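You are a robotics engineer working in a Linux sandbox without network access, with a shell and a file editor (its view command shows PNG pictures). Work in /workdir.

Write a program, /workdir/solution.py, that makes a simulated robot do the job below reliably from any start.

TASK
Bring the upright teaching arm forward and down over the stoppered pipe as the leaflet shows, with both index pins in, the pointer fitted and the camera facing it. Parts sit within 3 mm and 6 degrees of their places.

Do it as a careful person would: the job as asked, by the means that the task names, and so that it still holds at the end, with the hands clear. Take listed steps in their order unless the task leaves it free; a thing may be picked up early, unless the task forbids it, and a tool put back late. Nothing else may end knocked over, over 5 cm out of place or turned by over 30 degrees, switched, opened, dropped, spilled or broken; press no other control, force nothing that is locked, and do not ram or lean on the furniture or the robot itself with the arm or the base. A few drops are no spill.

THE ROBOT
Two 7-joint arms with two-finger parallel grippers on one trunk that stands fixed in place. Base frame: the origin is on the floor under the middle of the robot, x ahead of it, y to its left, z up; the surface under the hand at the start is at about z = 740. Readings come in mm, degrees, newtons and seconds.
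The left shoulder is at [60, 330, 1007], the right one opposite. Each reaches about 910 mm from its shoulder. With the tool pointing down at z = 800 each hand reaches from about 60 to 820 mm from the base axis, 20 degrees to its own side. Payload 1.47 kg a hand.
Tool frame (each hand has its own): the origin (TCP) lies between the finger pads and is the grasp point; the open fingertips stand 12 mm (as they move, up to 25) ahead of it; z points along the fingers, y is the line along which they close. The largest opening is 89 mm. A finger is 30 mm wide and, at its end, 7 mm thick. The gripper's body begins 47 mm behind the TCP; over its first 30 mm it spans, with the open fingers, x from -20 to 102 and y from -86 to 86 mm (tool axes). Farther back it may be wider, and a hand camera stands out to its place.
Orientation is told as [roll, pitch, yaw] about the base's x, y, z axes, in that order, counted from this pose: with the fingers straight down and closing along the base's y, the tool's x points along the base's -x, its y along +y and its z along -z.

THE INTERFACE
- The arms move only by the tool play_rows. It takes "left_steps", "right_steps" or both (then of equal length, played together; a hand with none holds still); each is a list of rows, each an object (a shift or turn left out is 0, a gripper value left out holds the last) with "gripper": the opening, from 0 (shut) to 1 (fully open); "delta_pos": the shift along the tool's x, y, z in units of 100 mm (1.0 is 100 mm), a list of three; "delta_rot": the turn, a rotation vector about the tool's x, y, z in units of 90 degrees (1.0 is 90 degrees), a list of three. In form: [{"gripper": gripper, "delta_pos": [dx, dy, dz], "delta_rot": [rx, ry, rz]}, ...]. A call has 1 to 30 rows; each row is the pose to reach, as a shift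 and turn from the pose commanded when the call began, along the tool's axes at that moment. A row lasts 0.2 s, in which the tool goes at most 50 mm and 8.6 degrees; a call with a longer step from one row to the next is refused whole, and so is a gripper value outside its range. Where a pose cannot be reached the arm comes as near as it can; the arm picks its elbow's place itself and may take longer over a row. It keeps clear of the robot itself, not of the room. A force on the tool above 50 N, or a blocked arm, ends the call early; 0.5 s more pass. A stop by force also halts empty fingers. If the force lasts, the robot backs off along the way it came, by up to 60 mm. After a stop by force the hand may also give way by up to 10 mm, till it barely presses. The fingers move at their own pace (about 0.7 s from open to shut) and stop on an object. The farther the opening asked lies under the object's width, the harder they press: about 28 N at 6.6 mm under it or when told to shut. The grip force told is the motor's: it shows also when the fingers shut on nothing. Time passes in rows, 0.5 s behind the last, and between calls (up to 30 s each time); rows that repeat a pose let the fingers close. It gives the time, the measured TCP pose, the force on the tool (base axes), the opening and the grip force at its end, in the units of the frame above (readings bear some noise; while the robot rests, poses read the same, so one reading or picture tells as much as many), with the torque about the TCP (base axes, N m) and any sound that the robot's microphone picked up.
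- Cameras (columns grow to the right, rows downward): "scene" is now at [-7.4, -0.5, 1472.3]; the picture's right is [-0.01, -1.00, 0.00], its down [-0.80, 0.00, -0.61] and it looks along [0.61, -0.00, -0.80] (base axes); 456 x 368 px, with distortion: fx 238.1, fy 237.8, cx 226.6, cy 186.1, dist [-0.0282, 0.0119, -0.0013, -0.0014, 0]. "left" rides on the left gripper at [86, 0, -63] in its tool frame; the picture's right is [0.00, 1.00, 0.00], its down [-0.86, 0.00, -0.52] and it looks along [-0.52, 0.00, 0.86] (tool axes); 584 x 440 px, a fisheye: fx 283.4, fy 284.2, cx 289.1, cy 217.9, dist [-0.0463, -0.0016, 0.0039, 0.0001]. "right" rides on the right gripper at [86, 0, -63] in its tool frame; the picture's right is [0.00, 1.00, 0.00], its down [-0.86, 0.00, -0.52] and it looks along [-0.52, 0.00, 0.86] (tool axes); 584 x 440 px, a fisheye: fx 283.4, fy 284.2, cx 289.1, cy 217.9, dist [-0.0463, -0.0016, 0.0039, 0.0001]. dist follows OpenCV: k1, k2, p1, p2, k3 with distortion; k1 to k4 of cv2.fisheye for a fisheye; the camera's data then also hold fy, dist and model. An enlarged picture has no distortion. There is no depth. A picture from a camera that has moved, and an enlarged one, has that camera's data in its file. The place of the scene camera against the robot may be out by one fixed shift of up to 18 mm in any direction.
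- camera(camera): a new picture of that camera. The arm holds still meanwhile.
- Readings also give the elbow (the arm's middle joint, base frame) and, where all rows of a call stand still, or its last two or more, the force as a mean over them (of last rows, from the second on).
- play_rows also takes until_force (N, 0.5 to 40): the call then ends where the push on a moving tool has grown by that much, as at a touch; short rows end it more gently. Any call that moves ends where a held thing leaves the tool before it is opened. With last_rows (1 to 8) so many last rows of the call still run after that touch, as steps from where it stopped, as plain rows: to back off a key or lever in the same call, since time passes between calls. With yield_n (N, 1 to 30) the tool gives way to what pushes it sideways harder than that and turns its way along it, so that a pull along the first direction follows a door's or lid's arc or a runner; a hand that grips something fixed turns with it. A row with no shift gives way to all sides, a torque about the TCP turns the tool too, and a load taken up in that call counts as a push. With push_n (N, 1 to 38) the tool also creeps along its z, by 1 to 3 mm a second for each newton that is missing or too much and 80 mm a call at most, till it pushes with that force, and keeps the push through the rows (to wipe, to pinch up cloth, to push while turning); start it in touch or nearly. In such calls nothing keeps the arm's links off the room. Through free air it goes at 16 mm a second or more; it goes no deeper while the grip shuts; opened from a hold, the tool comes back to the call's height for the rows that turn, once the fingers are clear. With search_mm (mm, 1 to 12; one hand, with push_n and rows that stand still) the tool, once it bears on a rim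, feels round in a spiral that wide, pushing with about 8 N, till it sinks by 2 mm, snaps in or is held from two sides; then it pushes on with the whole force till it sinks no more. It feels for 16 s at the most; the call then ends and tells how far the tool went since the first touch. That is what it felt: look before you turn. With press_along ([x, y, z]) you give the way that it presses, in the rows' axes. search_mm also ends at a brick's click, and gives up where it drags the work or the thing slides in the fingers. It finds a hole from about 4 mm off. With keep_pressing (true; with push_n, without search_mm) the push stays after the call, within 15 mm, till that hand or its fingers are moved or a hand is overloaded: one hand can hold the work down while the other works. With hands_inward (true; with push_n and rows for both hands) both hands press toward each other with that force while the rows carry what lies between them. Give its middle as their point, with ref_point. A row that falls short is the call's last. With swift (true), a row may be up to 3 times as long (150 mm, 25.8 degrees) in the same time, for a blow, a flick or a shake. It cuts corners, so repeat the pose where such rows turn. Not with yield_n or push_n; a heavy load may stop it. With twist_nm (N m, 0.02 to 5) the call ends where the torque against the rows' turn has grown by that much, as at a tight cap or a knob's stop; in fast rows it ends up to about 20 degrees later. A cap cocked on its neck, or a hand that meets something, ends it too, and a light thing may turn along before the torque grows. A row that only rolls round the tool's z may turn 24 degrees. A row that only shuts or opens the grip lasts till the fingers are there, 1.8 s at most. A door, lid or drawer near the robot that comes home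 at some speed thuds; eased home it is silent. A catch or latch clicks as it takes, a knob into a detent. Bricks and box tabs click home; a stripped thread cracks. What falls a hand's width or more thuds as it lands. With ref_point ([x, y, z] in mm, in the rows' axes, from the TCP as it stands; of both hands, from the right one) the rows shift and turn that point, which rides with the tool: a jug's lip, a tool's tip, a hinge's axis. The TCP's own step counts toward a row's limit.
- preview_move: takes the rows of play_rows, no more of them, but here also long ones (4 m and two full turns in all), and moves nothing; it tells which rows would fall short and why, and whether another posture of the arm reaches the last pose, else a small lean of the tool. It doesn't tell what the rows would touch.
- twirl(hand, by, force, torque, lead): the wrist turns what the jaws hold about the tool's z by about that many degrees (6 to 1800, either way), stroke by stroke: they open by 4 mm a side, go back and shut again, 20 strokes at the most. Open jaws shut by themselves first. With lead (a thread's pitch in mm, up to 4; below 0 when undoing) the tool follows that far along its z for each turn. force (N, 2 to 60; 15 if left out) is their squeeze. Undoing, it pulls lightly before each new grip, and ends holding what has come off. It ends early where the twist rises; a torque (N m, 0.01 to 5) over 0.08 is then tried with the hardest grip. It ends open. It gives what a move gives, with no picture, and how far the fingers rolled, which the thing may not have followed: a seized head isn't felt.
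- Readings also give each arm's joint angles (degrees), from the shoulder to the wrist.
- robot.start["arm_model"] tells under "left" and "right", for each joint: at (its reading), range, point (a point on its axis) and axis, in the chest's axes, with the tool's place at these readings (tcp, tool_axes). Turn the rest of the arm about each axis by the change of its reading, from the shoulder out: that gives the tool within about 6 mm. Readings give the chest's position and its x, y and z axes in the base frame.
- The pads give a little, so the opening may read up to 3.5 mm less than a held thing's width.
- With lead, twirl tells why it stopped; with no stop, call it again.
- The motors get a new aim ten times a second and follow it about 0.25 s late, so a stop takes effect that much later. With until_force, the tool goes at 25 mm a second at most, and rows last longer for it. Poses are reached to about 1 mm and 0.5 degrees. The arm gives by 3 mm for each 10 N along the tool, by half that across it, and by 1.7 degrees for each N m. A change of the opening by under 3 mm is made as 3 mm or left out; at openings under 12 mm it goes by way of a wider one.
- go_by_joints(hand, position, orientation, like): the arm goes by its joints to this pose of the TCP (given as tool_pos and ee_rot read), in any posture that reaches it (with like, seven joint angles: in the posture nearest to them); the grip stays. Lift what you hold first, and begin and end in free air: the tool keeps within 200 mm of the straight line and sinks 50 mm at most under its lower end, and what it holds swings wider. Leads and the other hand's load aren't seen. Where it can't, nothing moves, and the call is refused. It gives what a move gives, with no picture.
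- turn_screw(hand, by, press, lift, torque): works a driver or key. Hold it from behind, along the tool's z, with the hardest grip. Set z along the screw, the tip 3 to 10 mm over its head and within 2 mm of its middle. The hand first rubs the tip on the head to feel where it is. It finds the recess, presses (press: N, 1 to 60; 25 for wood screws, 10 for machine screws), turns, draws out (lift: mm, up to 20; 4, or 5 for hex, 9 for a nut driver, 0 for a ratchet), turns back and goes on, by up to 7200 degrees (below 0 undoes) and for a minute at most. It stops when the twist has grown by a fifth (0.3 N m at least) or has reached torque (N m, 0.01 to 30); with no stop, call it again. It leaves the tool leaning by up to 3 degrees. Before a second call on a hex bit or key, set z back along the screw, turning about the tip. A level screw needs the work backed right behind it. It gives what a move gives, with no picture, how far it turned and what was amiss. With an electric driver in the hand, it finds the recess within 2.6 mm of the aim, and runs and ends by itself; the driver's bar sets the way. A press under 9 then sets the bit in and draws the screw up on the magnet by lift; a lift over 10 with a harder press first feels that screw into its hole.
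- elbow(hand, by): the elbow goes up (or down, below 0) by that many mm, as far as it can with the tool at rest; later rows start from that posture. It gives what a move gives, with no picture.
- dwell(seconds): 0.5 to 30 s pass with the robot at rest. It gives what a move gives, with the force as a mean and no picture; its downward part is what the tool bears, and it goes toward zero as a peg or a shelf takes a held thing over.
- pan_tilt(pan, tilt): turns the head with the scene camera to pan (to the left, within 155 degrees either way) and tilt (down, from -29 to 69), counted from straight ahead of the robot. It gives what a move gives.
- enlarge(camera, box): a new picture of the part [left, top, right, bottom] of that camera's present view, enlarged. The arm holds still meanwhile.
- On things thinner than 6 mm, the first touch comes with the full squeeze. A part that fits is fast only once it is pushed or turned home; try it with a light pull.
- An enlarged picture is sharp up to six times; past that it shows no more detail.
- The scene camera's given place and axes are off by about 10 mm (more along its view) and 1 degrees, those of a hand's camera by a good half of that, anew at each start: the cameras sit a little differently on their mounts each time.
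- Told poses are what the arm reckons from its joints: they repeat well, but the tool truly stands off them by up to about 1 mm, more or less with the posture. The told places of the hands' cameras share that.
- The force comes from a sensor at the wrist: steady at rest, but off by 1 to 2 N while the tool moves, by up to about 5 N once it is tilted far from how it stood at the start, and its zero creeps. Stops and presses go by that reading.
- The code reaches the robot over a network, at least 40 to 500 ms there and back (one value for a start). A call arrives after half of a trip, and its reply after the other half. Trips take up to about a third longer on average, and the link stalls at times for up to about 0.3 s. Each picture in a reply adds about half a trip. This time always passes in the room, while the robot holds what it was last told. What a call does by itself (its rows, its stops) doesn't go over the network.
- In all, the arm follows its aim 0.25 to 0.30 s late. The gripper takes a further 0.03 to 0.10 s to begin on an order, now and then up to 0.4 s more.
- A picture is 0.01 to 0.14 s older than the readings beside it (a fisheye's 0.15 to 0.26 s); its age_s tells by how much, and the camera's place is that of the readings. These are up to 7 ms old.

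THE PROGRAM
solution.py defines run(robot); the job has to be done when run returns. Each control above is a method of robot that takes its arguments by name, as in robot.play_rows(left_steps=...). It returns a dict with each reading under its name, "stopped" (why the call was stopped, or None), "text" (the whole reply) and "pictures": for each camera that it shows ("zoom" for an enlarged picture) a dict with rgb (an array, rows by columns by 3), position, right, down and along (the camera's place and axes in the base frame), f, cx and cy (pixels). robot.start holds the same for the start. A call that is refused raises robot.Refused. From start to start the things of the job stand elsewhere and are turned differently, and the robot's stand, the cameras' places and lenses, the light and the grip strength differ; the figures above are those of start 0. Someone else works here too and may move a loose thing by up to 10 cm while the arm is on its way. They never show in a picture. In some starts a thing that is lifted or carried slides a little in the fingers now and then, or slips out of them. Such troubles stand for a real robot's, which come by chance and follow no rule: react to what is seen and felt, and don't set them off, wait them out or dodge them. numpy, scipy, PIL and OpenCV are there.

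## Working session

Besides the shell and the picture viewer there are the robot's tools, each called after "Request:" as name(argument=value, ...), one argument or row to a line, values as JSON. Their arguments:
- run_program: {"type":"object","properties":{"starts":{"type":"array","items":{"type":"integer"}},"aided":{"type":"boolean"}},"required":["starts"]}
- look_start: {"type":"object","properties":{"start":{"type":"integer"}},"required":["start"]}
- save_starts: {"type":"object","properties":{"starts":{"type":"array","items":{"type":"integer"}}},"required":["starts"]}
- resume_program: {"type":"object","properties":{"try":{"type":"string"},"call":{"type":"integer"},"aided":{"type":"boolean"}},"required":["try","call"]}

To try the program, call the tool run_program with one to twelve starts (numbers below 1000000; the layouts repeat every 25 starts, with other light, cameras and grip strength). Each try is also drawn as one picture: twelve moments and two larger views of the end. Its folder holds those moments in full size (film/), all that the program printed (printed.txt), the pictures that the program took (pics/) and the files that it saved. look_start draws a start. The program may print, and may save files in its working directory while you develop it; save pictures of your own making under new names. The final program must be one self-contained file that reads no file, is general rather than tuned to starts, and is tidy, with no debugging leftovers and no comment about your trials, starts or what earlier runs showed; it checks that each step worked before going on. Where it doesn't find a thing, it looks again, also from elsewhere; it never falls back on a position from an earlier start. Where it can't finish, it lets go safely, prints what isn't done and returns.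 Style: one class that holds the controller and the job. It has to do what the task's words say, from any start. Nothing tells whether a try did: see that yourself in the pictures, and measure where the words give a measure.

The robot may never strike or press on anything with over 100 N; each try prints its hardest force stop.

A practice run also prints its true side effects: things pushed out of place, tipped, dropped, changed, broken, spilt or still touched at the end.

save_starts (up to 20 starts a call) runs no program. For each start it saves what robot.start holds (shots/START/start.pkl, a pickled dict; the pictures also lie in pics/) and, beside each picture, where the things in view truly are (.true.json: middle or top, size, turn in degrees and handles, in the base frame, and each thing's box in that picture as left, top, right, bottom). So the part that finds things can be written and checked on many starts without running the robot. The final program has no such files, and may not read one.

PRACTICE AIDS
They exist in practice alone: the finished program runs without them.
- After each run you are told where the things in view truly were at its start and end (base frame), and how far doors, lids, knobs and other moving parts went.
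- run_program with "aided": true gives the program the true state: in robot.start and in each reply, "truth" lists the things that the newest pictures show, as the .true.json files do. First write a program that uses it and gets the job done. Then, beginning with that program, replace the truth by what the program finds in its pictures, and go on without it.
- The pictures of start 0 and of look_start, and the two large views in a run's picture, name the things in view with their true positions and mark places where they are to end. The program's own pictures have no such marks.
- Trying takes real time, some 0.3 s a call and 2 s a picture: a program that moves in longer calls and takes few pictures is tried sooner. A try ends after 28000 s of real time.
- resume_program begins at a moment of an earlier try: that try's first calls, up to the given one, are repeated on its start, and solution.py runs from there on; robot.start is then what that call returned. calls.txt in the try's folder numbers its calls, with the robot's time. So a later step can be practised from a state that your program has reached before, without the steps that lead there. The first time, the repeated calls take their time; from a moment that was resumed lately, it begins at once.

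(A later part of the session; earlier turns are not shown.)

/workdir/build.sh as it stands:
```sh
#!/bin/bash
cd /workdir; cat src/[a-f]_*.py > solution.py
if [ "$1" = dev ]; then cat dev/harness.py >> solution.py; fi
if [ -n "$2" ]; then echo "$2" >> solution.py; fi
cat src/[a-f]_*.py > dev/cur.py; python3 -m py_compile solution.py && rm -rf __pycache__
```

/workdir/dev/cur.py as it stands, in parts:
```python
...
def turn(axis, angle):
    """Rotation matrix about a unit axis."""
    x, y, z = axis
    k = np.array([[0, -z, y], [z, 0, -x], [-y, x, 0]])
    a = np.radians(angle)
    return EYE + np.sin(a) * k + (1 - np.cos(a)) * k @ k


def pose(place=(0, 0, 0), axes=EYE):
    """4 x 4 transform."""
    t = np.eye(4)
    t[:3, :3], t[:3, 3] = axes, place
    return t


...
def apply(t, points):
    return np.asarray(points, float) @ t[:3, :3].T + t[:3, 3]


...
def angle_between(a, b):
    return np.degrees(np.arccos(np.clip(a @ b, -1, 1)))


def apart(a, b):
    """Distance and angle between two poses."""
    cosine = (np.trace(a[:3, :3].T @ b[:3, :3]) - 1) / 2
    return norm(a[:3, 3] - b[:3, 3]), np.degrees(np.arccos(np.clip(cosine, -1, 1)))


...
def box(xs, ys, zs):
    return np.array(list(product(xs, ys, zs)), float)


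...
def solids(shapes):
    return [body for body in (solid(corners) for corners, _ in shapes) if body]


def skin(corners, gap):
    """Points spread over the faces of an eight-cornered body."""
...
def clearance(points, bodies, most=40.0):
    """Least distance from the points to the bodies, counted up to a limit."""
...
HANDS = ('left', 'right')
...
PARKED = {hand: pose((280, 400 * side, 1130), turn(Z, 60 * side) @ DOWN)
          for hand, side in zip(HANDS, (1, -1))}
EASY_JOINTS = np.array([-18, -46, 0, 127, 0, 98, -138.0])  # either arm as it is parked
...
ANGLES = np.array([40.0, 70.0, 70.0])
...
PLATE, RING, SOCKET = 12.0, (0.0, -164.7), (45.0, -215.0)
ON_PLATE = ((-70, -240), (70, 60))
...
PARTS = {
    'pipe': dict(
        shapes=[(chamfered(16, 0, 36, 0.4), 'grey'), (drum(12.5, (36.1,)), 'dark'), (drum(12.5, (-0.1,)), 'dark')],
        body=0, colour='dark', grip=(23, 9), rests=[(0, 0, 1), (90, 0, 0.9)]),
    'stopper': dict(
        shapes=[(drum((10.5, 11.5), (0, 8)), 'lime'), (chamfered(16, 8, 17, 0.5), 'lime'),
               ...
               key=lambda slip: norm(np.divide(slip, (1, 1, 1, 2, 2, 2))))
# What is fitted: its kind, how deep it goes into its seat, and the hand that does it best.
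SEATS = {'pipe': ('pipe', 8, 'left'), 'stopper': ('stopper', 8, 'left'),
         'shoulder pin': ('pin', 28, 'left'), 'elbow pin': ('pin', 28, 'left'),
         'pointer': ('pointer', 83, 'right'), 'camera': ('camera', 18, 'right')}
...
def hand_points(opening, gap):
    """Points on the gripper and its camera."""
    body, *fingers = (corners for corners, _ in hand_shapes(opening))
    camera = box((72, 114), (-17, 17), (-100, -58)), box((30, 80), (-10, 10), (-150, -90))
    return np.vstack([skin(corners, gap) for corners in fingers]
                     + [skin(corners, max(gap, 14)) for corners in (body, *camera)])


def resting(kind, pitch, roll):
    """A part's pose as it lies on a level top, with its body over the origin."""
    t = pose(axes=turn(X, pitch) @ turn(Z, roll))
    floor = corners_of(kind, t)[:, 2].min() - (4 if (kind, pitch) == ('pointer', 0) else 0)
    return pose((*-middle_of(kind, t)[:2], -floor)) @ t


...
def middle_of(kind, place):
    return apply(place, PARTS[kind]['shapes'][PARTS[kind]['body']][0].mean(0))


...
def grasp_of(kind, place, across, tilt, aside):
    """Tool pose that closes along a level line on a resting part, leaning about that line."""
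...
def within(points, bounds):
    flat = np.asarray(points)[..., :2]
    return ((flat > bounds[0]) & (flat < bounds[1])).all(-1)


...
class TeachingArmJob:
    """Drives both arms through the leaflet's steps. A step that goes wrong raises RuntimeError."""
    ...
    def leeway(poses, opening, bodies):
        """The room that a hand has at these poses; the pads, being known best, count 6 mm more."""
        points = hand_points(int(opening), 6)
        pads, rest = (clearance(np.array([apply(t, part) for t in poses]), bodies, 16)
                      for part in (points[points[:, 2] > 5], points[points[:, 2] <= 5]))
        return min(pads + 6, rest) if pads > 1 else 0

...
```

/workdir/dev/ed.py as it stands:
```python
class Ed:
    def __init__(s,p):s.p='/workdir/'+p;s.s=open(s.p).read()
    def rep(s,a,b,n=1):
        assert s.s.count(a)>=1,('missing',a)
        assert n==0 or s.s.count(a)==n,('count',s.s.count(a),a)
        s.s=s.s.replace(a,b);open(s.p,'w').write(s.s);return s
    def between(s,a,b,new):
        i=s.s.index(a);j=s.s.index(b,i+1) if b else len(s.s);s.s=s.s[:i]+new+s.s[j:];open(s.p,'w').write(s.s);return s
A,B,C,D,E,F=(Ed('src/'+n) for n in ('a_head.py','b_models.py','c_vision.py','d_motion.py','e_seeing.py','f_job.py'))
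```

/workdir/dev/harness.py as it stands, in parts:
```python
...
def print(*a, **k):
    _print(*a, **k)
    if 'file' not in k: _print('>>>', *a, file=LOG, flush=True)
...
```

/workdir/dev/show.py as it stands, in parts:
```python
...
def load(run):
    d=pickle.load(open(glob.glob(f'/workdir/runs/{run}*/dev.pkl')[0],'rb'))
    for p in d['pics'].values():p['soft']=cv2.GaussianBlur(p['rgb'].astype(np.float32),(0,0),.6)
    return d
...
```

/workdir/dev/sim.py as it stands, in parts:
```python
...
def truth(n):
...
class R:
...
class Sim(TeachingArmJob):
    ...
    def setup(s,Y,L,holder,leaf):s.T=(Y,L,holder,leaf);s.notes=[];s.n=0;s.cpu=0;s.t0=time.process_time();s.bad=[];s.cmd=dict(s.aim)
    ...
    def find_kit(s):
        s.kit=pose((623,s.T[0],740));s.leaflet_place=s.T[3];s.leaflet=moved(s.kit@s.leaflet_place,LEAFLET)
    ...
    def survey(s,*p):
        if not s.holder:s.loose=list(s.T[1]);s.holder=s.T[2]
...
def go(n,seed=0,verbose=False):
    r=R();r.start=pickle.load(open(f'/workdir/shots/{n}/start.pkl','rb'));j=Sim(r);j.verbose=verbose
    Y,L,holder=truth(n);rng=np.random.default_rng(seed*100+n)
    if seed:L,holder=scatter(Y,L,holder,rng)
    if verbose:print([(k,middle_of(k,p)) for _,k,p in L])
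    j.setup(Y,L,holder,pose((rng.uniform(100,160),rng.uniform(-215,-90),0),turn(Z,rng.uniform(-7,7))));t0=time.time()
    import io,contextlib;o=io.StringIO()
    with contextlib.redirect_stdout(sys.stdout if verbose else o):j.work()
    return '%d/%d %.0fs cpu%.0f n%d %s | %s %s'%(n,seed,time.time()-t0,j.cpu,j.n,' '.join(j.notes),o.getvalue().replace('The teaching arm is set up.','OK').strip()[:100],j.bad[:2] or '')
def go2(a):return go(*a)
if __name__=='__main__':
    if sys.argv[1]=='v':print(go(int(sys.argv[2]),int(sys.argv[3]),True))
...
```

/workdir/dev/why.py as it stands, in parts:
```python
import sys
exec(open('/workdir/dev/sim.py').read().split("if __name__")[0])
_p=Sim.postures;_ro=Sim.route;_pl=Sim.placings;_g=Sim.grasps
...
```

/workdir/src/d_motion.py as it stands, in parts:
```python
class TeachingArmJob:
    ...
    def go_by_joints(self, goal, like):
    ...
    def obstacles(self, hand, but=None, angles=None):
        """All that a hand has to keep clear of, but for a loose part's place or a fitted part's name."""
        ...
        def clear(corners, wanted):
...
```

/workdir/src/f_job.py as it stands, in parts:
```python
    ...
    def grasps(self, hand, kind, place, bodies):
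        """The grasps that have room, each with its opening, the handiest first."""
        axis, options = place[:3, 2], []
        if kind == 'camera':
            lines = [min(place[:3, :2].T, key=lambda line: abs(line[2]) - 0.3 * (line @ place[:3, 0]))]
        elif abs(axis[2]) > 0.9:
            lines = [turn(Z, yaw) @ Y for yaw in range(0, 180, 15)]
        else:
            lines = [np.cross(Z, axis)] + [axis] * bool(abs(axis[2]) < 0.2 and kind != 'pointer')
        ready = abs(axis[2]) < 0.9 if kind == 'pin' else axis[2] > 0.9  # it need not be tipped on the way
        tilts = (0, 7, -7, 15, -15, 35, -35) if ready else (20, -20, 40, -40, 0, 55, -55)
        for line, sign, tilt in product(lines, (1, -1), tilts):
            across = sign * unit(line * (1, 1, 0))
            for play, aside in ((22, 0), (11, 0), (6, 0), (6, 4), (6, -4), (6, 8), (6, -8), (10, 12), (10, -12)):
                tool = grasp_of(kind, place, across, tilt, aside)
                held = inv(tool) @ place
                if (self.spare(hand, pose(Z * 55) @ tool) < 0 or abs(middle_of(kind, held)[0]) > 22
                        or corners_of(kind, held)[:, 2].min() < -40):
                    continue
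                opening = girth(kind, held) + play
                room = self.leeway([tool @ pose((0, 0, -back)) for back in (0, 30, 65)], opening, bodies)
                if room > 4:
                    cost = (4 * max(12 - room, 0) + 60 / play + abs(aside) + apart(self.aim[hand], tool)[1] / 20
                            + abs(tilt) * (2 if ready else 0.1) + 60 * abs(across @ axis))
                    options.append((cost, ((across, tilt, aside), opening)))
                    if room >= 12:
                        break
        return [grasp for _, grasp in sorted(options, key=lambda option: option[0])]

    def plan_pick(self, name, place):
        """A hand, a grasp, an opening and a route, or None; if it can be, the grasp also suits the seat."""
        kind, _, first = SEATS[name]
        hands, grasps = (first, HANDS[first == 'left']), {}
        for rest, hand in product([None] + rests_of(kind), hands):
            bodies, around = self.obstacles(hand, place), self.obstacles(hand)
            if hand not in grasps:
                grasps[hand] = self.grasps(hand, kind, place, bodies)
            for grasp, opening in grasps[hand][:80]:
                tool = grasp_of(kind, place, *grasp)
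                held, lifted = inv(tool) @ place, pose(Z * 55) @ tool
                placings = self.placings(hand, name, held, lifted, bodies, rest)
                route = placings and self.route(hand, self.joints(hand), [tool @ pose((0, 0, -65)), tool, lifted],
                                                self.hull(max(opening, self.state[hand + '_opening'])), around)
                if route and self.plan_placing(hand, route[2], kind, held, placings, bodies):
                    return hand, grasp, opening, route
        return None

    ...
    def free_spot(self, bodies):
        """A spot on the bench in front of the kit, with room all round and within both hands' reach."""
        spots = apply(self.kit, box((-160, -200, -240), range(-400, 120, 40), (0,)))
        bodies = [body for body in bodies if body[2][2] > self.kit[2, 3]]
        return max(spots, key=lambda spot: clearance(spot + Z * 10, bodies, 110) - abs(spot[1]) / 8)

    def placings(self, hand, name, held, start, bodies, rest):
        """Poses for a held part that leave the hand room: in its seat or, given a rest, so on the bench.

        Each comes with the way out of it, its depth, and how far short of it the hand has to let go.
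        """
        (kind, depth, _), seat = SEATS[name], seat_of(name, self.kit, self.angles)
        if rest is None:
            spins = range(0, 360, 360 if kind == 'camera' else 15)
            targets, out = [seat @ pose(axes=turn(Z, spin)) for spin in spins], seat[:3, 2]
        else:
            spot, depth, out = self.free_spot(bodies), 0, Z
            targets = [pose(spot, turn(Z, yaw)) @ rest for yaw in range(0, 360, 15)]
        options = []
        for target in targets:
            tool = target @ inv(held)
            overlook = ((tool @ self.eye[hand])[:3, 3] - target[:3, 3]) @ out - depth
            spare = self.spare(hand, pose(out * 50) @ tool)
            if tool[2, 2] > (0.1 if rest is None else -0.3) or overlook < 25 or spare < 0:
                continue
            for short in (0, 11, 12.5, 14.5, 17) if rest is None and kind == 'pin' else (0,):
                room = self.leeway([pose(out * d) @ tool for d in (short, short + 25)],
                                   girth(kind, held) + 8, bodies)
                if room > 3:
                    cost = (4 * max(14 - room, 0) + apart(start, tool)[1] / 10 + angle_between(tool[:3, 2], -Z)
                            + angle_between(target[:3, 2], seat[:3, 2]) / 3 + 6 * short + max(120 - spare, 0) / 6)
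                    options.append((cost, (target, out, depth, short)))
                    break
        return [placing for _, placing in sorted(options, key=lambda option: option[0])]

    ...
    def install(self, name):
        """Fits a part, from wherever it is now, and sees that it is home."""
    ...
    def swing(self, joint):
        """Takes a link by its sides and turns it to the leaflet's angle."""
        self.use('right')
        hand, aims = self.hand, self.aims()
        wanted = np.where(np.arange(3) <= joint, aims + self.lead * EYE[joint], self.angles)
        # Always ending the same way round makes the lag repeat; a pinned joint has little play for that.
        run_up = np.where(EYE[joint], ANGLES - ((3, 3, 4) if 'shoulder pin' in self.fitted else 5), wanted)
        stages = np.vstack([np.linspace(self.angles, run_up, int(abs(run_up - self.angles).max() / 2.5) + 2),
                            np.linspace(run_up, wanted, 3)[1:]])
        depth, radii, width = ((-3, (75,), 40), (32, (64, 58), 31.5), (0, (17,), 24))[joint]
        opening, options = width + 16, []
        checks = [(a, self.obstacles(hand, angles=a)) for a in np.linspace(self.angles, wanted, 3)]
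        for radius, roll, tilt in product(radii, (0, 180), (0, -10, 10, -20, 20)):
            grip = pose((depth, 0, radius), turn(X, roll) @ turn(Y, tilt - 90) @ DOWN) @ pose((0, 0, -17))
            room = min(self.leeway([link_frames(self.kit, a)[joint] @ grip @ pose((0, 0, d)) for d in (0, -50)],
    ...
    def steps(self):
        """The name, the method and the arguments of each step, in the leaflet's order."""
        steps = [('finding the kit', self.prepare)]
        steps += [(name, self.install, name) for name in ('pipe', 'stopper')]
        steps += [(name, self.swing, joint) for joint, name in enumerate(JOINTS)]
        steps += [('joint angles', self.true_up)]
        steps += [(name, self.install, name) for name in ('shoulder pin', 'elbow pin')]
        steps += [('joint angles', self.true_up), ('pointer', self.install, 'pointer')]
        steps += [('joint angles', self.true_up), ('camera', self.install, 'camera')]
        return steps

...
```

```bash
cd /workdir && export OMP_NUM_THREADS=1; cat > dev/sim_drop.py <<'X'
# dry run: one part lies where it might have dropped
exec(open('/workdir/dev/sim.py').read().split("def go2")[0])
ORDER=list(SEATS)
ZONE={'pipe':((-220,70),(-280,120)),'stopper':((-220,70),(-280,120)),'shoulder pin':((-200,-20),(-200,80)),'elbow pin':((-200,30),(-200,40)),'pointer':((-170,90),(-380,-110)),'camera':((-220,90),(-380,-150))}
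def drop(a,verbose=False):
    name,seed=a;rng=np.random.default_rng(seed*7+ORDER.index(name));n=seed%12
    r=R();r.start=pickle.load(open(f'/workdir/shots/{n}/start.pkl','rb'));j=Sim(r);j.verbose=verbose
    Y,L,holder=truth(n);j.setup(Y,L,holder,pose((rng.uniform(100,160),rng.uniform(-215,-90),0),turn(Z,rng.uniform(-7,7))))
    for h in HANDS:j.hand=h;j.go_by_joints(PARKED[h],EASY_JOINTS)
    j.find_kit();j.survey();j.hand=SEATS[name][2];k=ORDER.index(name);kind=SEATS[name][0]
    for o in ORDER[:k+1]:
        j.loose.remove(next(x for x in j.loose if x[1]==SEATS[o][0])) if False else j.loose.pop([x[1] for x in j.loose].index(SEATS[o][0]))
        if o!=name:j.fitted[o]=pose()
    if k>1:j.angles=ANGLES.copy()
    bodies=[b for b in j.obstacles(j.hand) if b[2][2]>741]
    while True:
        rs=PARTS[kind]['rests'];rs=rs[1:] if kind in('pointer','camera') else rs[:1] if kind=='pin' else rs
        pitch,roll,_=rs[rng.integers(len(rs))];x,y=(rng.uniform(*z) for z in ZONE[name]);on=within((x,y),ON_PLATE)
        place=j.kit@pose((x,y,PLATE*on),turn(Z,rng.uniform(0,360)))@resting(kind,pitch,roll)
        pts=np.vstack([apply(place,skin(box(*zip(c.min(0),c.max(0))),5)) for c,_ in PARTS[kind]['shapes'][:2] if np.ptp(c,axis=0).min()>1]);pts=pts[pts[:,2]>740.5+PLATE*on]
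        if clearance(pts+Z*.3,bodies)>0.3:break
    j.loose.append((.8,kind,place));t0=time.time();res='OK'
    j.find=lambda nm:next((x[2] for x in j.loose[::-1] if x[1]==kind))
    try:j.install(name)
    except RuntimeError as e:res='FAIL '+str(e)
    return '%s/%d p%d/%d (%d,%d) ax%s %.0fs %s | %s %s'%(name,seed,pitch,roll,x,y,place[:2,2].round(1).tolist(),time.time()-t0,' '.join(x for x in j.notes if x[0]!='^'),res,j.bad[:1] or '')
if __name__=='__main__':
    if sys.argv[1]=='v':print(drop((sys.argv[2],int(sys.argv[3])),True))
    else:
        from multiprocessing import Pool
        with Pool(2) as P:
            for l in P.imap(drop,[(n,s) for n in (sys.argv[3:] or ORDER) for s in range(int(sys.argv[1]),int(sys.argv[2]))]):print(l,flush=True)
X
time python3 dev/sim_drop.py 0 20 > /tmp/drop.txt; grep -c OK /tmp/drop.txt; grep -v '| OK $' /tmp/drop.txt | cut -c1-200; grep 'stopper' /tmp/drop.txt | head -20 | cut -c1-150
```

```text
109
stopper/0 p180/0 (-101,-60) ax[0.0, -0.0] 27s stop:l0 down stop:l0 down stop:l0 down stop:l0 down | FAIL no grip on the stopper reaches its seat 
stopper/5 p180/0 (-21,-75) ax[-0.0, 0.0] 28s stop:l-20 down stop:l0 down stop:l0 down stop:l0 down | FAIL no grip on the stopper reaches its seat 
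stopper/8 p180/0 (-105,-217) ax[0.0, 0.0] 27s stop:l0 down stop:l0 down stop:l0 down stop:l0 down | FAIL no grip on the stopper reaches its seat 
stopper/14 p180/0 (-41,-52) ax[0.0, 0.0] 30s stop:l-20 down stop:l0 down stop:l0 down stop:l0 down | FAIL no grip on the stopper reaches its seat 
stopper/15 p180/0 (-200,110) ax[0.0, -0.0] 29s stop:l0 down stop:l0 down stop:l0 down stop:l0 down | FAIL no grip on the stopper reaches its seat 
elbow pin/18 p90/0 (9,-114) ax[-0.5, -0.9] 3s elbow pin:none study elbow pin:none | FAIL the pin lies out of reach 
pointer/1 p86/0 (38,-145) ax[0.7, -0.7] 1s pointer:none study pointer:none | FAIL the pointer lies out of reach 
pointer/6 p86/0 (-8,-127) ax[0.5, -0.9] 2s pointer:none study pointer:none | FAIL the pointer lies out of reach 
pointer/8 p86/0 (-86,-196) ax[0.1, -1.0] 1s pointer:none study pointer:none | FAIL the pointer lies out of reach 
pointer/14 p86/0 (-92,-195) ax[0.2, 1.0] 1s pointer:none study pointer:none | FAIL the pointer lies out of reach 
pointer/16 p86/0 (-91,-232) ax[0.9, 0.4] 2s poin:r20 down poin:r0 down poin:r0 down poin:r0 down | FAIL no grip on the pointer reaches its seat 
stopper/0 p180/0 (-101,-60) ax[0.0, -0.0] 27s stop:l0 down stop:l0 down stop:l0 down stop:l0 down | FAIL no grip on the stopper reaches its seat 
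stopper/1 p90/0 (32,-123) ax[0.4, 0.9] 3s stop:l0a | OK 
stopper/2 p0/0 (-54,-221) ax[0.0, 0.0] 2s stop:l7 | OK 
stopper/3 p55/0 (-86,115) ax[-0.7, -0.5] 1s stop:l0 | OK 
stopper/4 p90/0 (-182,-271) ax[0.6, 0.8] 1s stop:l-20t | OK 
stopper/5 p180/0 (-21,-75) ax[-0.0, 0.0] 28s stop:l-20 down stop:l0 down stop:l0 down stop:l0 down | FAIL no grip on the stopper reaches its seat 
stopper/6 p55/0 (-49,-190) ax[-0.8, -0.0] 1s stop:l0 | OK 
stopper/7 p0/0 (-151,-21) ax[0.0, 0.0] 1s stop:l7 | OK 
stopper/8 p180/0 (-105,-217) ax[0.0, 0.0] 27s stop:l0 down stop:l0 down stop:l0 down stop:l0 down | FAIL no grip on the stopper reaches its seat 
stopper/9 p55/0 (-38,-219) ax[0.2, -0.8] 1s stop:l20 | OK 
stopper/10 p55/0 (-160,-261) ax[-0.1, 0.8] 1s stop:l55 | OK 
stopper/11 p55/0 (-148,5) ax[-0.8, 0.2] 1s stop:l0 | OK 
stopper/12 p55/0 (-27,-208) ax[-0.1, 0.8] 1s stop:l0at | OK 
stopper/13 p55/0 (-208,62) ax[0.2, -0.8] 0s stop:l0 | OK 
stopper/14 p180/0 (-41,-52) ax[0.0, 0.0] 30s stop:l-20 down stop:l0 down stop:l0 down stop:l0 down | FAIL no grip on the stopper reaches its seat 
stopper/15 p180/0 (-200,110) ax[0.0, -0.0] 29s stop:l0 down stop:l0 down stop:l0 down stop:l0 down | FAIL no grip on the stopper reaches its seat 
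stopper/16 p55/0 (-86,119) ax[0.0, 0.8] 1s stop:l40 | OK 
stopper/17 p0/0 (-52,-54) ax[0.0, 0.0] 4s stop:l-7 | OK 
stopper/18 p55/0 (-168,99) ax[0.4, 0.7] 0s stop:l40 | OK 
stopper/19 p55/0 (-132,38) ax[-0.8, -0.0] 1s stop:l-40 | OK 
real	2m51.644s
user	5m39.446s
sys	0m0.334s
```

```bash
cd /workdir && export OMP_NUM_THREADS=1; cat > dev/why2.py <<'X'
exec(open('/workdir/dev/sim_drop.py').read().split("if __name__=='__main__':\n    if sys.argv[1]=='v':print(drop")[0])
import collections
C=collections.Counter();_pl=Sim.placings;_pp=Sim.plan_placing;_g=Sim.grasps;_post=Sim.postures;_ro=Sim.route
def placings(s,hand,name,held,start,bodies,rest):
    r=_pl(s,hand,name,held,start,bodies,rest);s.key=(hand,None if rest is None else round(angle_between(rest[:3,2],Z)),round(angle_between(start[:3,2],-Z)*np.sign(start[2,0]+1e-9)));C[s.key+('asked',)]+=1;C[s.key+('has',)]+=bool(r);return r
def postures(s,h,g,b):
    r=_post(s,h,g,b);C[s.key+('post%d'%bool(r),)]+=1;return r
def plan_placing(s,*a):
    r=_pp(s,*a);C[s.key+('plan%d'%bool(r),)]+=1;return r
Sim.placings=placings;Sim.postures=postures;Sim.plan_placing=plan_placing
_pick=Sim.plan_pick;N=[0]
def pick(s,*a):
    C.clear();r=_pick(s,*a);N[0]+=1
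    if N[0]==int(sys.argv[3]):
        K={}
        for k,v in C.items():K.setdefault(k[:3],[]).append('%s=%d'%(k[3],v))
        for k,v in K.items():print(k,*v)
        sys.exit()
    return r
Sim.plan_pick=pick
drop((sys.argv[1],int(sys.argv[2])))
X
python3 dev/why2.py stopper 0 2 | grep -v 'has=0'; echo; python3 dev/why2.py pointer 16 2
```

```text
('left', 180, 0) asked=1 has=1 post1=2 plan1=1

('right', None, 0) asked=2 has=1 post1=2 plan1=1
('right', None, 20) asked=1 has=0
('right', None, -20) asked=1 has=0
('right', None, 40) asked=1 has=0
```

```bash
cd /workdir && export OMP_NUM_THREADS=1; grep '^pointer' /tmp/drop.txt | cut -c1-120; python3 dev/sim_drop.py v pointer 16 | cut -c1-130 | head -48
```

```text
pointer/0 p86/0 (-148,-216) ax[0.7, 0.7] 2s poin:r0 | OK 
pointer/1 p86/0 (38,-145) ax[0.7, -0.7] 1s pointer:none study pointer:none | FAIL the pointer lies out of reach 
pointer/2 p86/0 (-2,-224) ax[0.2, 1.0] 3s poin:r40 down poin:r0 | OK 
pointer/3 p86/0 (-97,-268) ax[0.7, 0.7] 2s poin:r0 | OK 
pointer/4 p86/0 (-159,-317) ax[-0.6, 0.8] 1s poin:r-20 | OK 
pointer/5 p86/0 (-130,-318) ax[-0.4, -0.9] 2s poin:r0 | OK 
pointer/6 p86/0 (-8,-127) ax[0.5, -0.9] 2s pointer:none study pointer:none | FAIL the pointer lies out of reach 
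pointer/7 p86/0 (72,-351) ax[-0.9, 0.5] 2s poin:r-20a | OK 
pointer/8 p86/0 (-86,-196) ax[0.1, -1.0] 1s pointer:none study pointer:none | FAIL the pointer lies out of reach 
pointer/9 p86/0 (-92,-218) ax[0.4, 0.9] 2s poin:r40a down poin:r0 | OK 
pointer/10 p86/0 (3,-227) ax[-0.2, 1.0] 3s poin:r40t down poin:r0 | OK 
pointer/11 p86/0 (-63,-112) ax[0.9, 0.5] 2s poin:r-20 down poin:r0 | OK 
pointer/12 p86/0 (-125,-295) ax[1.0, -0.3] 1s poin:r0 | OK 
pointer/13 p86/0 (-71,-269) ax[0.1, 1.0] 2s poin:r-20 | OK 
pointer/14 p86/0 (-92,-195) ax[0.2, 1.0] 1s pointer:none study pointer:none | FAIL the pointer lies out of reach 
pointer/15 p86/0 (-130,-243) ax[-0.3, 1.0] 1s poin:r0a | OK 
pointer/16 p86/0 (-91,-232) ax[0.9, 0.4] 2s poin:r20 down poin:r0 down poin:r0 down poin:r0 down | FAIL no grip on the p
pointer/17 p86/0 (-122,-332) ax[-0.9, -0.4] 1s poin:r0 | OK 
pointer/18 p86/0 (-64,-176) ax[0.3, 1.0] 3s poin:r40 down poin:r0 | OK 
pointer/19 p86/0 (-48,-197) ax[1.0, 0.2] 2s poin:r-20 down poin:r0 | OK 
   go l 0 [ 280.  400. 1130.] [ 0.  0. 60.] [ -18.  -46.    0.  127.    0.   98. -138.]
   go r 0 [ 280. -400. 1130.] [  0.   0. -60.] [ -18.  -46.    0.  127.    0.   98. -138.]
   go r 0 [ 423. -347. 1100.] [ -9.   3. -33.] [  -7.  -15.    7.  110.   -4.   93. -148.]
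   go r 0 [ 535. -222.  995.] [-9. 12. -5.] [   3.   15.   13.   93.   -7.   88. -158.]
   go r 0 [555. -62. 832.] [ 0. 20. 23.] [  14.   45.   20.   75.  -11.   82. -168.]
   pl r 1 [555. -62. 832.] [ 0. 20. 23.] [  14.   45.   20.   75.  -11.   82. -168.]
   pl r 3 [549. -65. 813.] [ 0. 20. 23.] [  14.   45.   20.   79.  -11.   79. -168.]
   pl r 13 [535. -71. 771.] [-0. 20. 23.] [  13.   45.   20.   86.  -12.   72. -167.]
   pl r 8 [535. -71. 826.] [-0. 20. 23.] [  13.   40.   21.   84.  -11.   78. -168.]
   go r 0 [427.   2. 793.] [ 0. 20. 30.] [  11.   38.   35.  100.  -17.   69. -157.]
   pl r 5 [427.   2. 777.] [-0. 20. 30.] [  12.   40.   34.  100.  -18.   67. -157.]
   pl r 14 [427.   2. 767.] [-0. 20. 30.] [  12.   41.   34.  100.  -19.   66. -156.]
   pl r 1 [427.   2. 767.] [-0. 20. 30.] [  12.   41.   34.  100.  -19.   66. -156.]
   pl r 1 [427.   2. 767.] [-0. 20. 30.] [  12.   41.   34.  100.  -19.   66. -156.]
   pl r 8 [446.  13. 828.] [-0. 20. 30.] [  13.   39.   35.   92.  -16.   76. -158.]
   go r 0 [421.  14. 810.] [-12.  -2. -58.] [ 32.  27.  13. 107.  -6.  59. -74.]
   go r 0 [423.  -0. 832.] [   0.    0. -150.] [ 52.  15. -10. 122.   4.  43.  10.]
   pl r 1 [423.  -0. 832.] [   0.    0. -150.] [ 52.  15. -10. 122.   4.  43.  10.]
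   pl r 3 [423.  -0. 812.] [   0.    0. -150.] [ 52.  17. -10. 123.   4.  40.   9.]
   pl r 13 [423.   0. 767.] [   0.    0. -150.] [ 51.  23.  -9. 124.   6.  34.   8.]
   pl r 8 [423.   0. 822.] [   0.    0. -150.] [ 52.  16. -10. 123.   4.  41.   9.]
   go r 0 [423.   0. 789.] [   0.    0. -150.] [ 52.  20. -10. 124.   6.  37.   8.]
   pl r 5 [423.   0. 773.] [   0.    0. -150.] [ 52.  22. -10. 124.   6.  34.   8.]
   pl r 14 [423.   0. 763.] [   0.    0. -150.] [ 52.  24.  -9. 124.   7.  33.   7.]
   pl r 1 [423.   0. 763.] [   0.    0. -150.] [ 52.  24.  -9. 124.   7.  33.   7.]
   pl r 1 [423.   0. 763.] [   0.    0. -150.] [ 52.  24.  -9. 124.   7.  33.   7.]
   pl r 8 [423.   0. 828.] [   0.    0. -150.] [ 53.  15. -11. 123.   4.  42.   9.]
   go r 0 [423.  -0. 832.] [   0.    0. -150.] [ 52.  15. -10. 122.   4.  43.  10.]
   pl r 1 [423.  -0. 832.] [   0.    0. -150.] [ 52.  15. -10. 122.   4.  43.  10.]
   pl r 3 [423.  -0. 812.] [   0.    0. -150.] [ 52.  17. -10. 123.   4.  40.   9.]
   pl r 13 [423.   0. 767.] [   0.    0. -150.] [ 51.  23.  -9. 124.   6.  34.   8.]
   pl r 8 [423.   0. 822.] [   0.    0. -150.] [ 52.  16. -10. 123.   4.  41.   9.]
   go r 0 [423.   0. 789.] [   0.    0. -150.] [ 52.  20. -10. 124.   6.  37.   8.]
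   pl r 5 [423.   0. 773.] [   0.    0. -150.] [ 52.  22. -10. 124.   6.  34.   8.]
   pl r 14 [423.   0. 763.] [   0.    0. -150.] [ 52.  24.  -9. 124.   7.  33.   7.]
   pl r 1 [423.   0. 763.] [   0.    0. -150.] [ 52.  24.  -9. 124.   7.  33.   7.]
   pl r 1 [423.   0. 763.] [   0.    0. -150.] [ 52.  24.  -9. 124.   7.  33.   7.]
   pl r 8 [423.   0. 828.] [   0.    0. -150.] [ 53.  15. -11. 123.   4.  42.   9.]
   go r 0 [423.  -0. 832.] [   0.    0. -150.] [ 52.  15. -10. 122.   4.  43.  10.]
   pl r 1 [423.  -0. 832.] [   0.    0. -150.] [ 52.  15. -10. 122.   4.  43.  10.]
   pl r 3 [423.  -0. 812.] [   0.    0. -150.] [ 52.  17. -10. 123.   4.  40.   9.]
   pl r 13 [423.   0. 767.] [   0.    0. -150.] [ 51.  23.  -9. 124.   6.  34.   8.]
   pl r 8 [423.   0. 822.] [   0.    0. -150.] [ 52.  16. -10. 123.   4.  41.   9.]
   go r 0 [423.   0. 789.] [   0.    0. -150.] [ 52.  20. -10. 124.   6.  37.   8.]
   pl r 5 [423.   0. 773.] [   0.    0. -150.] [ 52.  22. -10. 124.   6.  34.   8.]
   pl r 14 [423.   0. 763.] [   0.    0. -150.] [ 52.  24.  -9. 124.   7.  33.   7.]
   pl r 1 [423.   0. 763.] [   0.    0. -150.] [ 52.  24.  -9. 124.   7.  33.   7.]
   pl r 1 [423.   0. 763.] [   0.    0. -150.] [ 52.  24.  -9. 124.   7.  33.   7.]
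```

```bash
cd /workdir && export OMP_NUM_THREADS=1; cat > dev/why3.py <<'X'
exec(open('/workdir/dev/sim_drop.py').read().split("if __name__=='__main__':\n    if sys.argv[1]=='v':print(drop")[0])
_pl=Sim.placings;_post=Sim.postures;_ro=Sim.route;N=[0]
def out(*a):
    N[0]+=1
    if int(sys.argv[3])<N[0]<=int(sys.argv[4]):print(N[0],*a)
def placings(s,hand,name,held,start,bodies,rest):
    r=_pl(s,hand,name,held,start,bodies,rest);out('placings',hand,'held' if s.held is not None else 'plan',None if rest is None else round(angle_between(rest[:3,2],Z)),round(angle_between(start[:3,2],-Z)*np.sign(start[2,0]+1e-9)),len(r));return r
def postures(s,h,g,b):
    r=_post(s,h,g,b);s.np=[(round(c),a.round().astype(int).tolist()) for c,a,_ in sorted(r,key=lambda o:o[0])][:1];return r
def route(s,h,j,g,p,b,*a):
    r=_ro(s,h,j,g,p,b,*a);out('  route',h,g[0][:3,3],g[0][:3,2].round(1).tolist(),r is not None and len(r[1]),s.np);return r
Sim.placings=placings;Sim.postures=postures;Sim.route=route
print(drop((sys.argv[1],int(sys.argv[2]))))
X
python3 dev/why3.py pointer 16 0 400 | grep -v ' 0$' | sed -n 1,40p | cut -c1-150
```

```text
69 placings right plan 86 20 24
70   route right [555. -62. 832.] [-0.3, -0.1, -0.9] 2 [(-107, [5, 48, 35, 75, -21, 84, -162])]
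71   route right [427.   2. 793.] [-0.3, -0.2, -0.9] 2 [(-151, [11, 38, 35, 100, -17, 69, -157])]
73 placings right held 86 20 24
74   route right [427.   2. 793.] [-0.3, -0.2, -0.9] 2 [(-151, [11, 38, 35, 100, -17, 69, -157])]
79 placings right plan None 0 3
80   route right [423.  -0. 832.] [0.0, 0.0, -1.0] 2 [(-174, [52, 15, -10, 122, 4, 43, 10])]
81   route right [ 607.   -9. 1001.] [1.0, 0.3, -0.1] 3 [(-138, [31, 11, 5, 126, -150, 47, 159])]
83 placings right held 86 0 24
84   route right [423.   0. 789.] [0.0, 0.0, -1.0] 2 [(-174, [52, 20, -10, 124, 6, 37, 8])]
85 placings right plan None 0 3
86   route right [423.  -0. 832.] [0.0, 0.0, -1.0] 2 [(-174, [52, 15, -10, 122, 4, 43, 10])]
87   route right [ 607.   -9. 1001.] [1.0, 0.3, -0.1] 3 [(-138, [31, 11, 5, 126, -150, 47, 159])]
89 placings right held 86 0 24
90   route right [423.   0. 789.] [0.0, 0.0, -1.0] 2 [(-174, [52, 20, -10, 124, 6, 37, 8])]
91 placings right plan None 0 3
92   route right [423.  -0. 832.] [0.0, 0.0, -1.0] 2 [(-174, [52, 15, -10, 122, 4, 43, 10])]
93   route right [ 607.   -9. 1001.] [1.0, 0.3, -0.1] 3 [(-138, [31, 11, 5, 126, -150, 47, 159])]
95 placings right held 86 0 24
96   route right [423.   0. 789.] [0.0, 0.0, -1.0] 2 [(-174, [52, 20, -10, 124, 6, 37, 8])]
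pointer/16 p86/0 (-91,-232) ax[0.9, 0.4] 2s poin:r20 down poin:r0 down poin:r0 down poin:r0 down | FAIL no grip on the pointer reaches its seat 
```

```bash
cd /workdir && export OMP_NUM_THREADS=1; python3 - <<'X'
exec(open('dev/ed.py').read())
F.rep("""            for short in (0, 11, 12.5, 14.5, 17) if rest is None and kind == 'pin' else (0,):""","""            for short in SHORTS.get(kind, (0,)) if rest is None else (0,):""")
F.rep("""                if room > 3:
                    cost = (4 * max(14 - room, 0) + apart(start""","""                if room > (3.5 if self.held is None else 3):
                    cost = (4 * max(14 - room, 0) + apart(start""")
F.rep("for grasp, opening in grasps[hand][:80]:","for grasp, opening in grasps[hand][:170]:")
B.rep("""# What is fitted: its kind""","""# How far short of home the fingers may let go: a pin is pushed on, and the pointer drops by itself.
SHORTS = {'pin': (0, 11, 12.5, 14.5, 17), 'pointer': (0, 8, 16)}
# What is fitted: its kind""")
X
./build.sh dev; time python3 dev/sim_drop.py 0 20 stopper pointer > /tmp/drop.txt; grep -E 'p180|pointer' /tmp/drop.txt | cut -c1-150
```

```text
stopper/0 p180/0 (-101,-60) ax[0.0, -0.0] 46s stop:l0 down stop:l0 down stop:l0 down stop:l0 down | FAIL no grip on the stopper reaches its seat 
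stopper/5 p180/0 (-21,-75) ax[-0.0, 0.0] 48s stop:l-20 down stop:l0 down stop:l0 down stop:l0 down | FAIL no grip on the stopper reaches its seat 
stopper/8 p180/0 (-105,-217) ax[0.0, 0.0] 47s stop:l0 down stop:l0 down stop:l0 down stop:l0 down | FAIL no grip on the stopper reaches its seat 
stopper/14 p180/0 (-41,-52) ax[0.0, 0.0] 46s stop:l-20 down stop:l0 down stop:l0 down stop:l0 down | FAIL no grip on the stopper reaches its seat 
stopper/15 p180/0 (-200,110) ax[0.0, -0.0] 46s stop:l0 down stop:l0 down stop:l0 down stop:l0 down | FAIL no grip on the stopper reaches its seat 
pointer/0 p86/0 (-148,-216) ax[0.7, 0.7] 1s poin:r0 | OK 
pointer/1 p86/0 (38,-145) ax[0.7, -0.7] 1s pointer:none study pointer:none | FAIL the pointer lies out of reach 
pointer/2 p86/0 (-2,-224) ax[0.2, 1.0] 3s poin:r40 down poin:r0 | OK 
pointer/3 p86/0 (-97,-268) ax[0.7, 0.7] 2s poin:r0 | OK 
pointer/4 p86/0 (-159,-317) ax[-0.6, 0.8] 1s poin:r-20 | OK 
pointer/5 p86/0 (-130,-318) ax[-0.4, -0.9] 1s poin:r0 | OK 
pointer/6 p86/0 (-8,-127) ax[0.5, -0.9] 2s pointer:none study pointer:none | FAIL the pointer lies out of reach 
pointer/7 p86/0 (72,-351) ax[-0.9, 0.5] 1s poin:r-20a | OK 
pointer/8 p86/0 (-86,-196) ax[0.1, -1.0] 1s pointer:none study pointer:none | FAIL the pointer lies out of reach 
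pointer/9 p86/0 (-92,-218) ax[0.4, 0.9] 2s poin:r40a down poin:r0 | OK 
pointer/10 p86/0 (3,-227) ax[-0.2, 1.0] 3s poin:r40t down poin:r0 | OK 
pointer/11 p86/0 (-63,-112) ax[0.9, 0.5] 2s poin:r-20 down poin:r0 | OK 
pointer/12 p86/0 (-125,-295) ax[1.0, -0.3] 1s poin:r0 | OK 
pointer/13 p86/0 (-71,-269) ax[0.1, 1.0] 2s poin:r-20 | OK 
pointer/14 p86/0 (-92,-195) ax[0.2, 1.0] 1s pointer:none study pointer:none | FAIL the pointer lies out of reach 
pointer/15 p86/0 (-130,-243) ax[-0.3, 1.0] 2s poin:r0a | OK 
pointer/16 p86/0 (-91,-232) ax[0.9, 0.4] 2s poin:r20 down poin:r0 short8 | OK 
pointer/17 p86/0 (-122,-332) ax[-0.9, -0.4] 1s poin:r0 | OK 
pointer/18 p86/0 (-64,-176) ax[0.3, 1.0] 3s poin:r40 down poin:r0 | OK 
pointer/19 p86/0 (-48,-197) ax[1.0, 0.2] 2s poin:r-20 down poin:r0 | OK 
real	2m23.710s
user	4m45.002s
sys	0m0.164s
```

```bash
cd /workdir && export OMP_NUM_THREADS=1; python3 dev/why2.py stopper 0 2 | grep -E "'left', (90|55)"; python3 - <<'X'
exec(open('/workdir/dev/cur.py').read())
np.set_printoptions(precision=1,suppress=True)
place=pose((0,0,0))@resting('stopper',180,0);bench=solids([(box((-400,400),(-400,400),(-100,-6)),None)])
for t in (-20,-40,-55,20,40,55,65):
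    tool=grasp_of('stopper',place,Y,t,0);held=inv(tool)@place
    r=[TeachingArmJob.leeway([tool],54,bench)]
    for yaw in (90,270):
        T=pose(axes=turn(Z,yaw))@resting('stopper',90,0)
        best=min((T@pose(axes=turn(Z,s))@inv(held) for s in range(0,360,15)),key=lambda x:x[2,2])
        r+=[round(np.degrees(np.arcsin(best[2,0]))),round(apply(best,hand_points(40,6))[:,2].min(),1)];break
    print(t,round(np.degrees(np.arcsin(tool[2,0]))),middle_of('stopper',held),r)
X
```

```text
('left', 55, 0) asked=24 has=0
('left', 55, 20) asked=24 has=0
('left', 55, -20) asked=24 has=0
('left', 55, 40) asked=24 has=0
('left', 55, 55) asked=20 has=0
('left', 55, -40) asked=54 has=0
('left', 90, 0) asked=24 has=0
('left', 90, 20) asked=24 has=0
('left', 90, -20) asked=24 has=0
('left', 90, 40) asked=24 has=0
('left', 90, 55) asked=20 has=0
('left', 90, -40) asked=54 has=0
-20 -20 [10.6 -0.  23.4] [16, 70, np.float64(-8.4)]
-40 -40 [12.7 -0.  23. ] [np.float64(7.411669000213596), 50, np.float64(-6.0)]
-55 -55 [13.2 -0.  22.3] [0, 35, np.float64(-1.7)]
20 20 [-10.6  -0.   23.4] [16, -70, np.float64(-73.3)]
40 40 [-12.7  -0.   23. ] [np.float64(15.638734182606925), -50, np.float64(-29.0)]
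55 55 [-13.2  -0.   22.3] [np.float64(15.1013790606811), -35, np.float64(-1.7)]
65 65 [-13.3  -0.   21.4] [np.float64(14.679916035809388), -25, np.float64(1.4)]
```

```bash
cd /workdir && export OMP_NUM_THREADS=1; python3 - <<'X'
exec(open('dev/ed.py').read())
F.rep("""            if tool[2, 2] > (0.1 if rest is None else -0.3) or overlook < 25 or spare < 0:""","""            if spare < 0 or (tool[2, 2] > 0.1 or overlook < 25 if rest is None else tool[2, 2] > -0.3):""")
F.rep("(20, -20, 40, -40, 0, 55, -55)","(20, -20, 40, -40, 0, 60, -60)")
X
./build.sh dev; time python3 dev/sim_drop.py 0 16 stopper camera > /tmp/drop.txt; grep -E 'p180|camera|FAIL' /tmp/drop.txt | cut -c1-150
```

```text
stopper/0 p180/0 (-101,-60) ax[0.0, -0.0] 32s stop:l0 down stop:l60 down stop:l60 | OK 
stopper/5 p180/0 (-21,-75) ax[-0.0, 0.0] 68s stop:l-20 down stop:l0 down stop:l0 down stop:l0 down | FAIL no grip on the stopper reaches its seat 
stopper/8 p180/0 (-105,-217) ax[0.0, 0.0] 32s stop:l0 down stop:l60 down stop:l-40a | OK 
stopper/14 p180/0 (-41,-52) ax[0.0, 0.0] 62s stop:l-20 down stop:l0 down stop:l0 down stop:l0 down | FAIL no grip on the stopper reaches its seat 
stopper/15 p180/0 (-200,110) ax[0.0, -0.0] 65s stop:l0 down stop:l0 down stop:l0 down stop:l0 down | FAIL no grip on the stopper reaches its seat 
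camera/0 p69/270 (-203,-291) ax[0.5, 0.8] 2s came:r0 down came:r0 | OK 
camera/1 p90/0 (-184,-173) ax[-0.8, -0.6] 3s came:l-20 down came:r0 | OK 
camera/2 p180/0 (-123,-214) ax[-0.0, -0.0] 4s came:l-40at down came:r40 down came:r0 | OK 
camera/3 p69/270 (-167,-252) ax[0.8, -0.4] 1s came:r20 down came:r0 | OK 
camera/4 p69/90 (-204,-354) ax[0.8, 0.5] 2s came:r0 down came:r0 | OK 
camera/5 p90/0 (-115,-241) ax[-1.0, 0.1] 2s came:r-20 down came:r0 | OK 
camera/6 p90/0 (79,-306) ax[1.0, -0.3] 3s came:r0 down came:r-20 down came:r0 | OK 
camera/7 p180/0 (-193,-275) ax[-0.0, 0.0] 4s came:l-40at down came:r40 down came:r0 | OK 
camera/8 p69/270 (-85,-150) ax[-0.0, -0.9] 2s came:r60 down came:r0 | OK 
camera/9 p69/270 (-56,-239) ax[0.8, -0.4] 2s came:r20 down came:r0 | OK 
camera/10 p180/0 (85,-333) ax[0.0, 0.0] 3s came:r-20a down came:r0 | OK 
camera/11 p180/0 (-93,-164) ax[0.0, -0.0] 4s came:r-20at down came:r-20 | OK 
camera/12 p90/0 (-15,-311) ax[0.9, -0.4] 2s came:r-20 down came:r0 | OK 
camera/13 p180/0 (-55,-222) ax[0.0, -0.0] 5s came:r60at down came:r40 down came:r0 | OK 
camera/14 p180/0 (-14,-218) ax[0.0, 0.0] 5s came:r-20at down came:r-20 | OK 
camera/15 p69/270 (-145,-178) ax[0.4, -0.8] 2s came:r20 down came:r0 | OK 
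real	2m39.994s
user	5m7.245s
sys	0m0.320s
```

```bash
cd /workdir && export OMP_NUM_THREADS=1; python3 dev/why2.py stopper 5 2 | grep -v "has=0"; python3 dev/why3.py stopper 5 0 6000 | grep -A3 "plan 90 60" | grep -v '^--' | sed -n '1,400p' | tail -42 | cut -c1-130
```

```text
('left', 90, 60) asked=20 has=1 post0=1
('right', 90, -40) asked=68 has=1 post1=1
('left', 180, 0) asked=1 has=1 post1=2 plan1=1
5220 placings left plan 90 40 0
5221 placings left plan 90 60 0
5222 placings left plan 90 60 0
5223 placings left plan 90 40 0
5224 placings left plan 90 60 0
5225 placings left plan 90 60 0
5226 placings left plan 90 60 0
5227 placings left plan 90 60 0
5228 placings left plan 90 60 0
5229 placings left plan 90 60 0
5230 placings left plan 90 60 0
5231 placings left plan 90 -40 0
5232 placings left plan 90 -40 0
5233 placings left plan 90 -40 0
5358 placings right plan 90 60 0
5359 placings right plan 90 60 0
5360 placings right plan 90 60 0
5361 placings right plan 90 40 0
5362 placings right plan 90 20 0
5363 placings right plan 90 -20 0
5366 placings right plan 90 60 0
5367 placings right plan 90 60 0
5368 placings right plan 90 40 0
5369 placings right plan 90 20 0
5370 placings right plan 90 -20 0
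5373 placings right plan 90 60 0
5374 placings right plan 90 40 0
5375 placings right plan 90 20 0
5376 placings right plan 90 -20 0
5377 placings right plan 90 60 0
5378 placings right plan 90 40 0
5379 placings right plan 90 60 0
5380 placings right plan 90 40 0
5381 placings right plan 90 40 0
5382 placings right plan 90 60 0
5383 placings right plan 90 40 0
5384 placings right plan 90 60 0
5385 placings right plan 90 60 0
5386 placings right plan 90 60 0
5387 placings right plan 90 -40 0
5388 placings right plan 90 -40 0
5389 placings right plan 90 -40 0
```

```bash
cd /workdir && export OMP_NUM_THREADS=1; python3 - <<'X'
exec(open('dev/ed.py').read())
F.rep("""            spot, depth, out = self.free_spot(bodies), 0, Z
""","""            spot, depth, out = self.free_spot(bodies), 0, Z
            if kind != 'camera':  # a round part may roll till the hand is uppermost
                roll = np.arctan2(-rest[2, 1], -rest[2, 0]) - np.arctan2(held[2, 1], held[2, 0])
                rest = rest @ pose(axes=turn(Z, np.degrees(roll)))
""")
F.rep("lines = [turn(Z, yaw) @ Y for yaw in range(0, 180, 15)]","lines = [turn(Z, yaw) @ Y for yaw in range(0, 180, 15 if axis[2] > 0 else 30)]")
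F.rep("for grasp, opening in grasps[hand][:170]:","for grasp, opening in grasps[hand][:100]:")
X
./build.sh dev; time python3 dev/sim_drop.py 0 40 stopper pipe > /tmp/drop.txt; grep -E 'p180|FAIL' /tmp/drop.txt | cut -c1-150; grep 'pipe.*p90' /tmp/drop.txt | cut -d' ' -f6- | sort | uniq -c
```

```text
stopper/0 p180/0 (-101,-60) ax[0.0, -0.0] 10s stop:l60 down stop:l60 | OK 
stopper/5 p180/0 (-21,-75) ax[-0.0, 0.0] 11s stop:l60 down stop:l60 | OK 
stopper/8 p180/0 (-105,-217) ax[0.0, 0.0] 10s stop:l60 down stop:l-40 | OK 
stopper/14 p180/0 (-41,-52) ax[0.0, 0.0] 10s stop:l60 down stop:l60 | OK 
stopper/15 p180/0 (-200,110) ax[0.0, -0.0] 8s stop:l60 down stop:l60 | OK 
stopper/23 p180/0 (-218,-42) ax[0.0, -0.0] 9s stop:l60 down stop:l60 | OK 
stopper/31 p180/0 (-173,-176) ax[0.0, -0.0] 10s stop:l-20at down stop:l-20 | OK 
stopper/32 p180/0 (-203,-175) ax[0.0, 0.0] 10s stop:l60 down stop:l-40a | OK 
stopper/33 p180/0 (-114,-169) ax[0.0, 0.0] 11s stop:l60 down stop:r-20 | FAIL there is no clear way out for the left hand 
stopper/36 p180/0 (-216,5) ax[-0.0, 0.0] 8s stop:l60 down stop:l60 | OK 
stopper/37 p180/0 (-31,-93) ax[0.0, -0.0] 11s stop:l60 down stop:r-20 | OK 
      1 1s pipe:l-20at | OK 
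      1 1s pipe:l-40at | OK 
      5 1s pipe:l60 | OK 
      2 2s pipe:r60 | OK 
      1 3s pipe:l-20 down pipe:l0 | OK 
      1 3s pipe:l-20t down pipe:l0 | OK 
      1 3s pipe:l40 down pipe:l60 | OK 
      1 3s pipe:r-20 down pipe:l0 | OK 
      1 4s pipe:l-20t down pipe:l0 | OK 
      1 4s pipe:l40e down pipe:l-20 down pipe:l0 | OK 
      1 5s pipe:l60ae down pipe:l-20 down pipe:l0 | OK 
      1 8s pipe:l40te down pipe:l-20 down pipe:l0 | OK 
real	2m27.856s
user	4m39.724s
sys	0m0.306s
```

```bash
cd /workdir && export OMP_NUM_THREADS=1; python3 dev/sim_drop.py v stopper 33 | cut -c1-130 | tail -14
```

```text
   pl l 1 [475. -50. 799.] [  0.  60. 120.] [  78.   29.  -40.  132.  145.   46. -146.]
   pl l 3 [483. -65. 789.] [ -0.  60. 120.] [  77.   33.  -39.  129.  146.   46. -145.]
   pl l 13 [503. -99. 767.] [  0.  60. 120.] [  76.   41.  -36.  120.  148.   45. -142.]
   pl l 8 [503. -99. 822.] [  0.  60. 120.] [  78.   33.  -38.  122.  142.   39. -139.]
   go l 0 [503. -99. 890.] [ -0.  60. 120.] [  80.   23.  -40.  122.  133.   31. -134.]
   go l 0 [ 412. -167.  839.] [-9. 36. 73.] [  78.   28.  -30.  113.   78.   36. -114.]
   go l 0 [ 369. -166.  789.] [-4.  4. 43.] [ 75.  34. -20. 105.  22.  40. -95.]
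   go l 0 [ 401. -186.  790.] [  0. -30.  15.] [ 73.  39. -10.  96. -34.  45. -75.]
   pl l 5 [ 401. -186.  774.] [  0. -30.  15.] [ 73.  41. -10.  96. -34.  43. -74.]
   pl l 14 [ 401. -186.  764.] [  0. -30.  15.] [ 73.  42. -10.  96. -35.  42. -73.]
   pl l 1 [ 401. -186.  764.] [  0. -30.  15.] [ 73.  42. -10.  96. -35.  42. -73.]
   pl l 1 [ 401. -186.  764.] [  0. -30.  15.] [ 73.  42. -10.  96. -35.  42. -73.]
   pl l 8 [ 370. -194.  821.] [  0. -30.  15.] [ 76.  35.  -9.  97. -33.  49. -74.]
stopper/33 p180/0 (-114,-169) ax[0.0, 0.0] 11s stop:l60 down stop:r-20 | FAIL there is no clear way out for the left hand 
```

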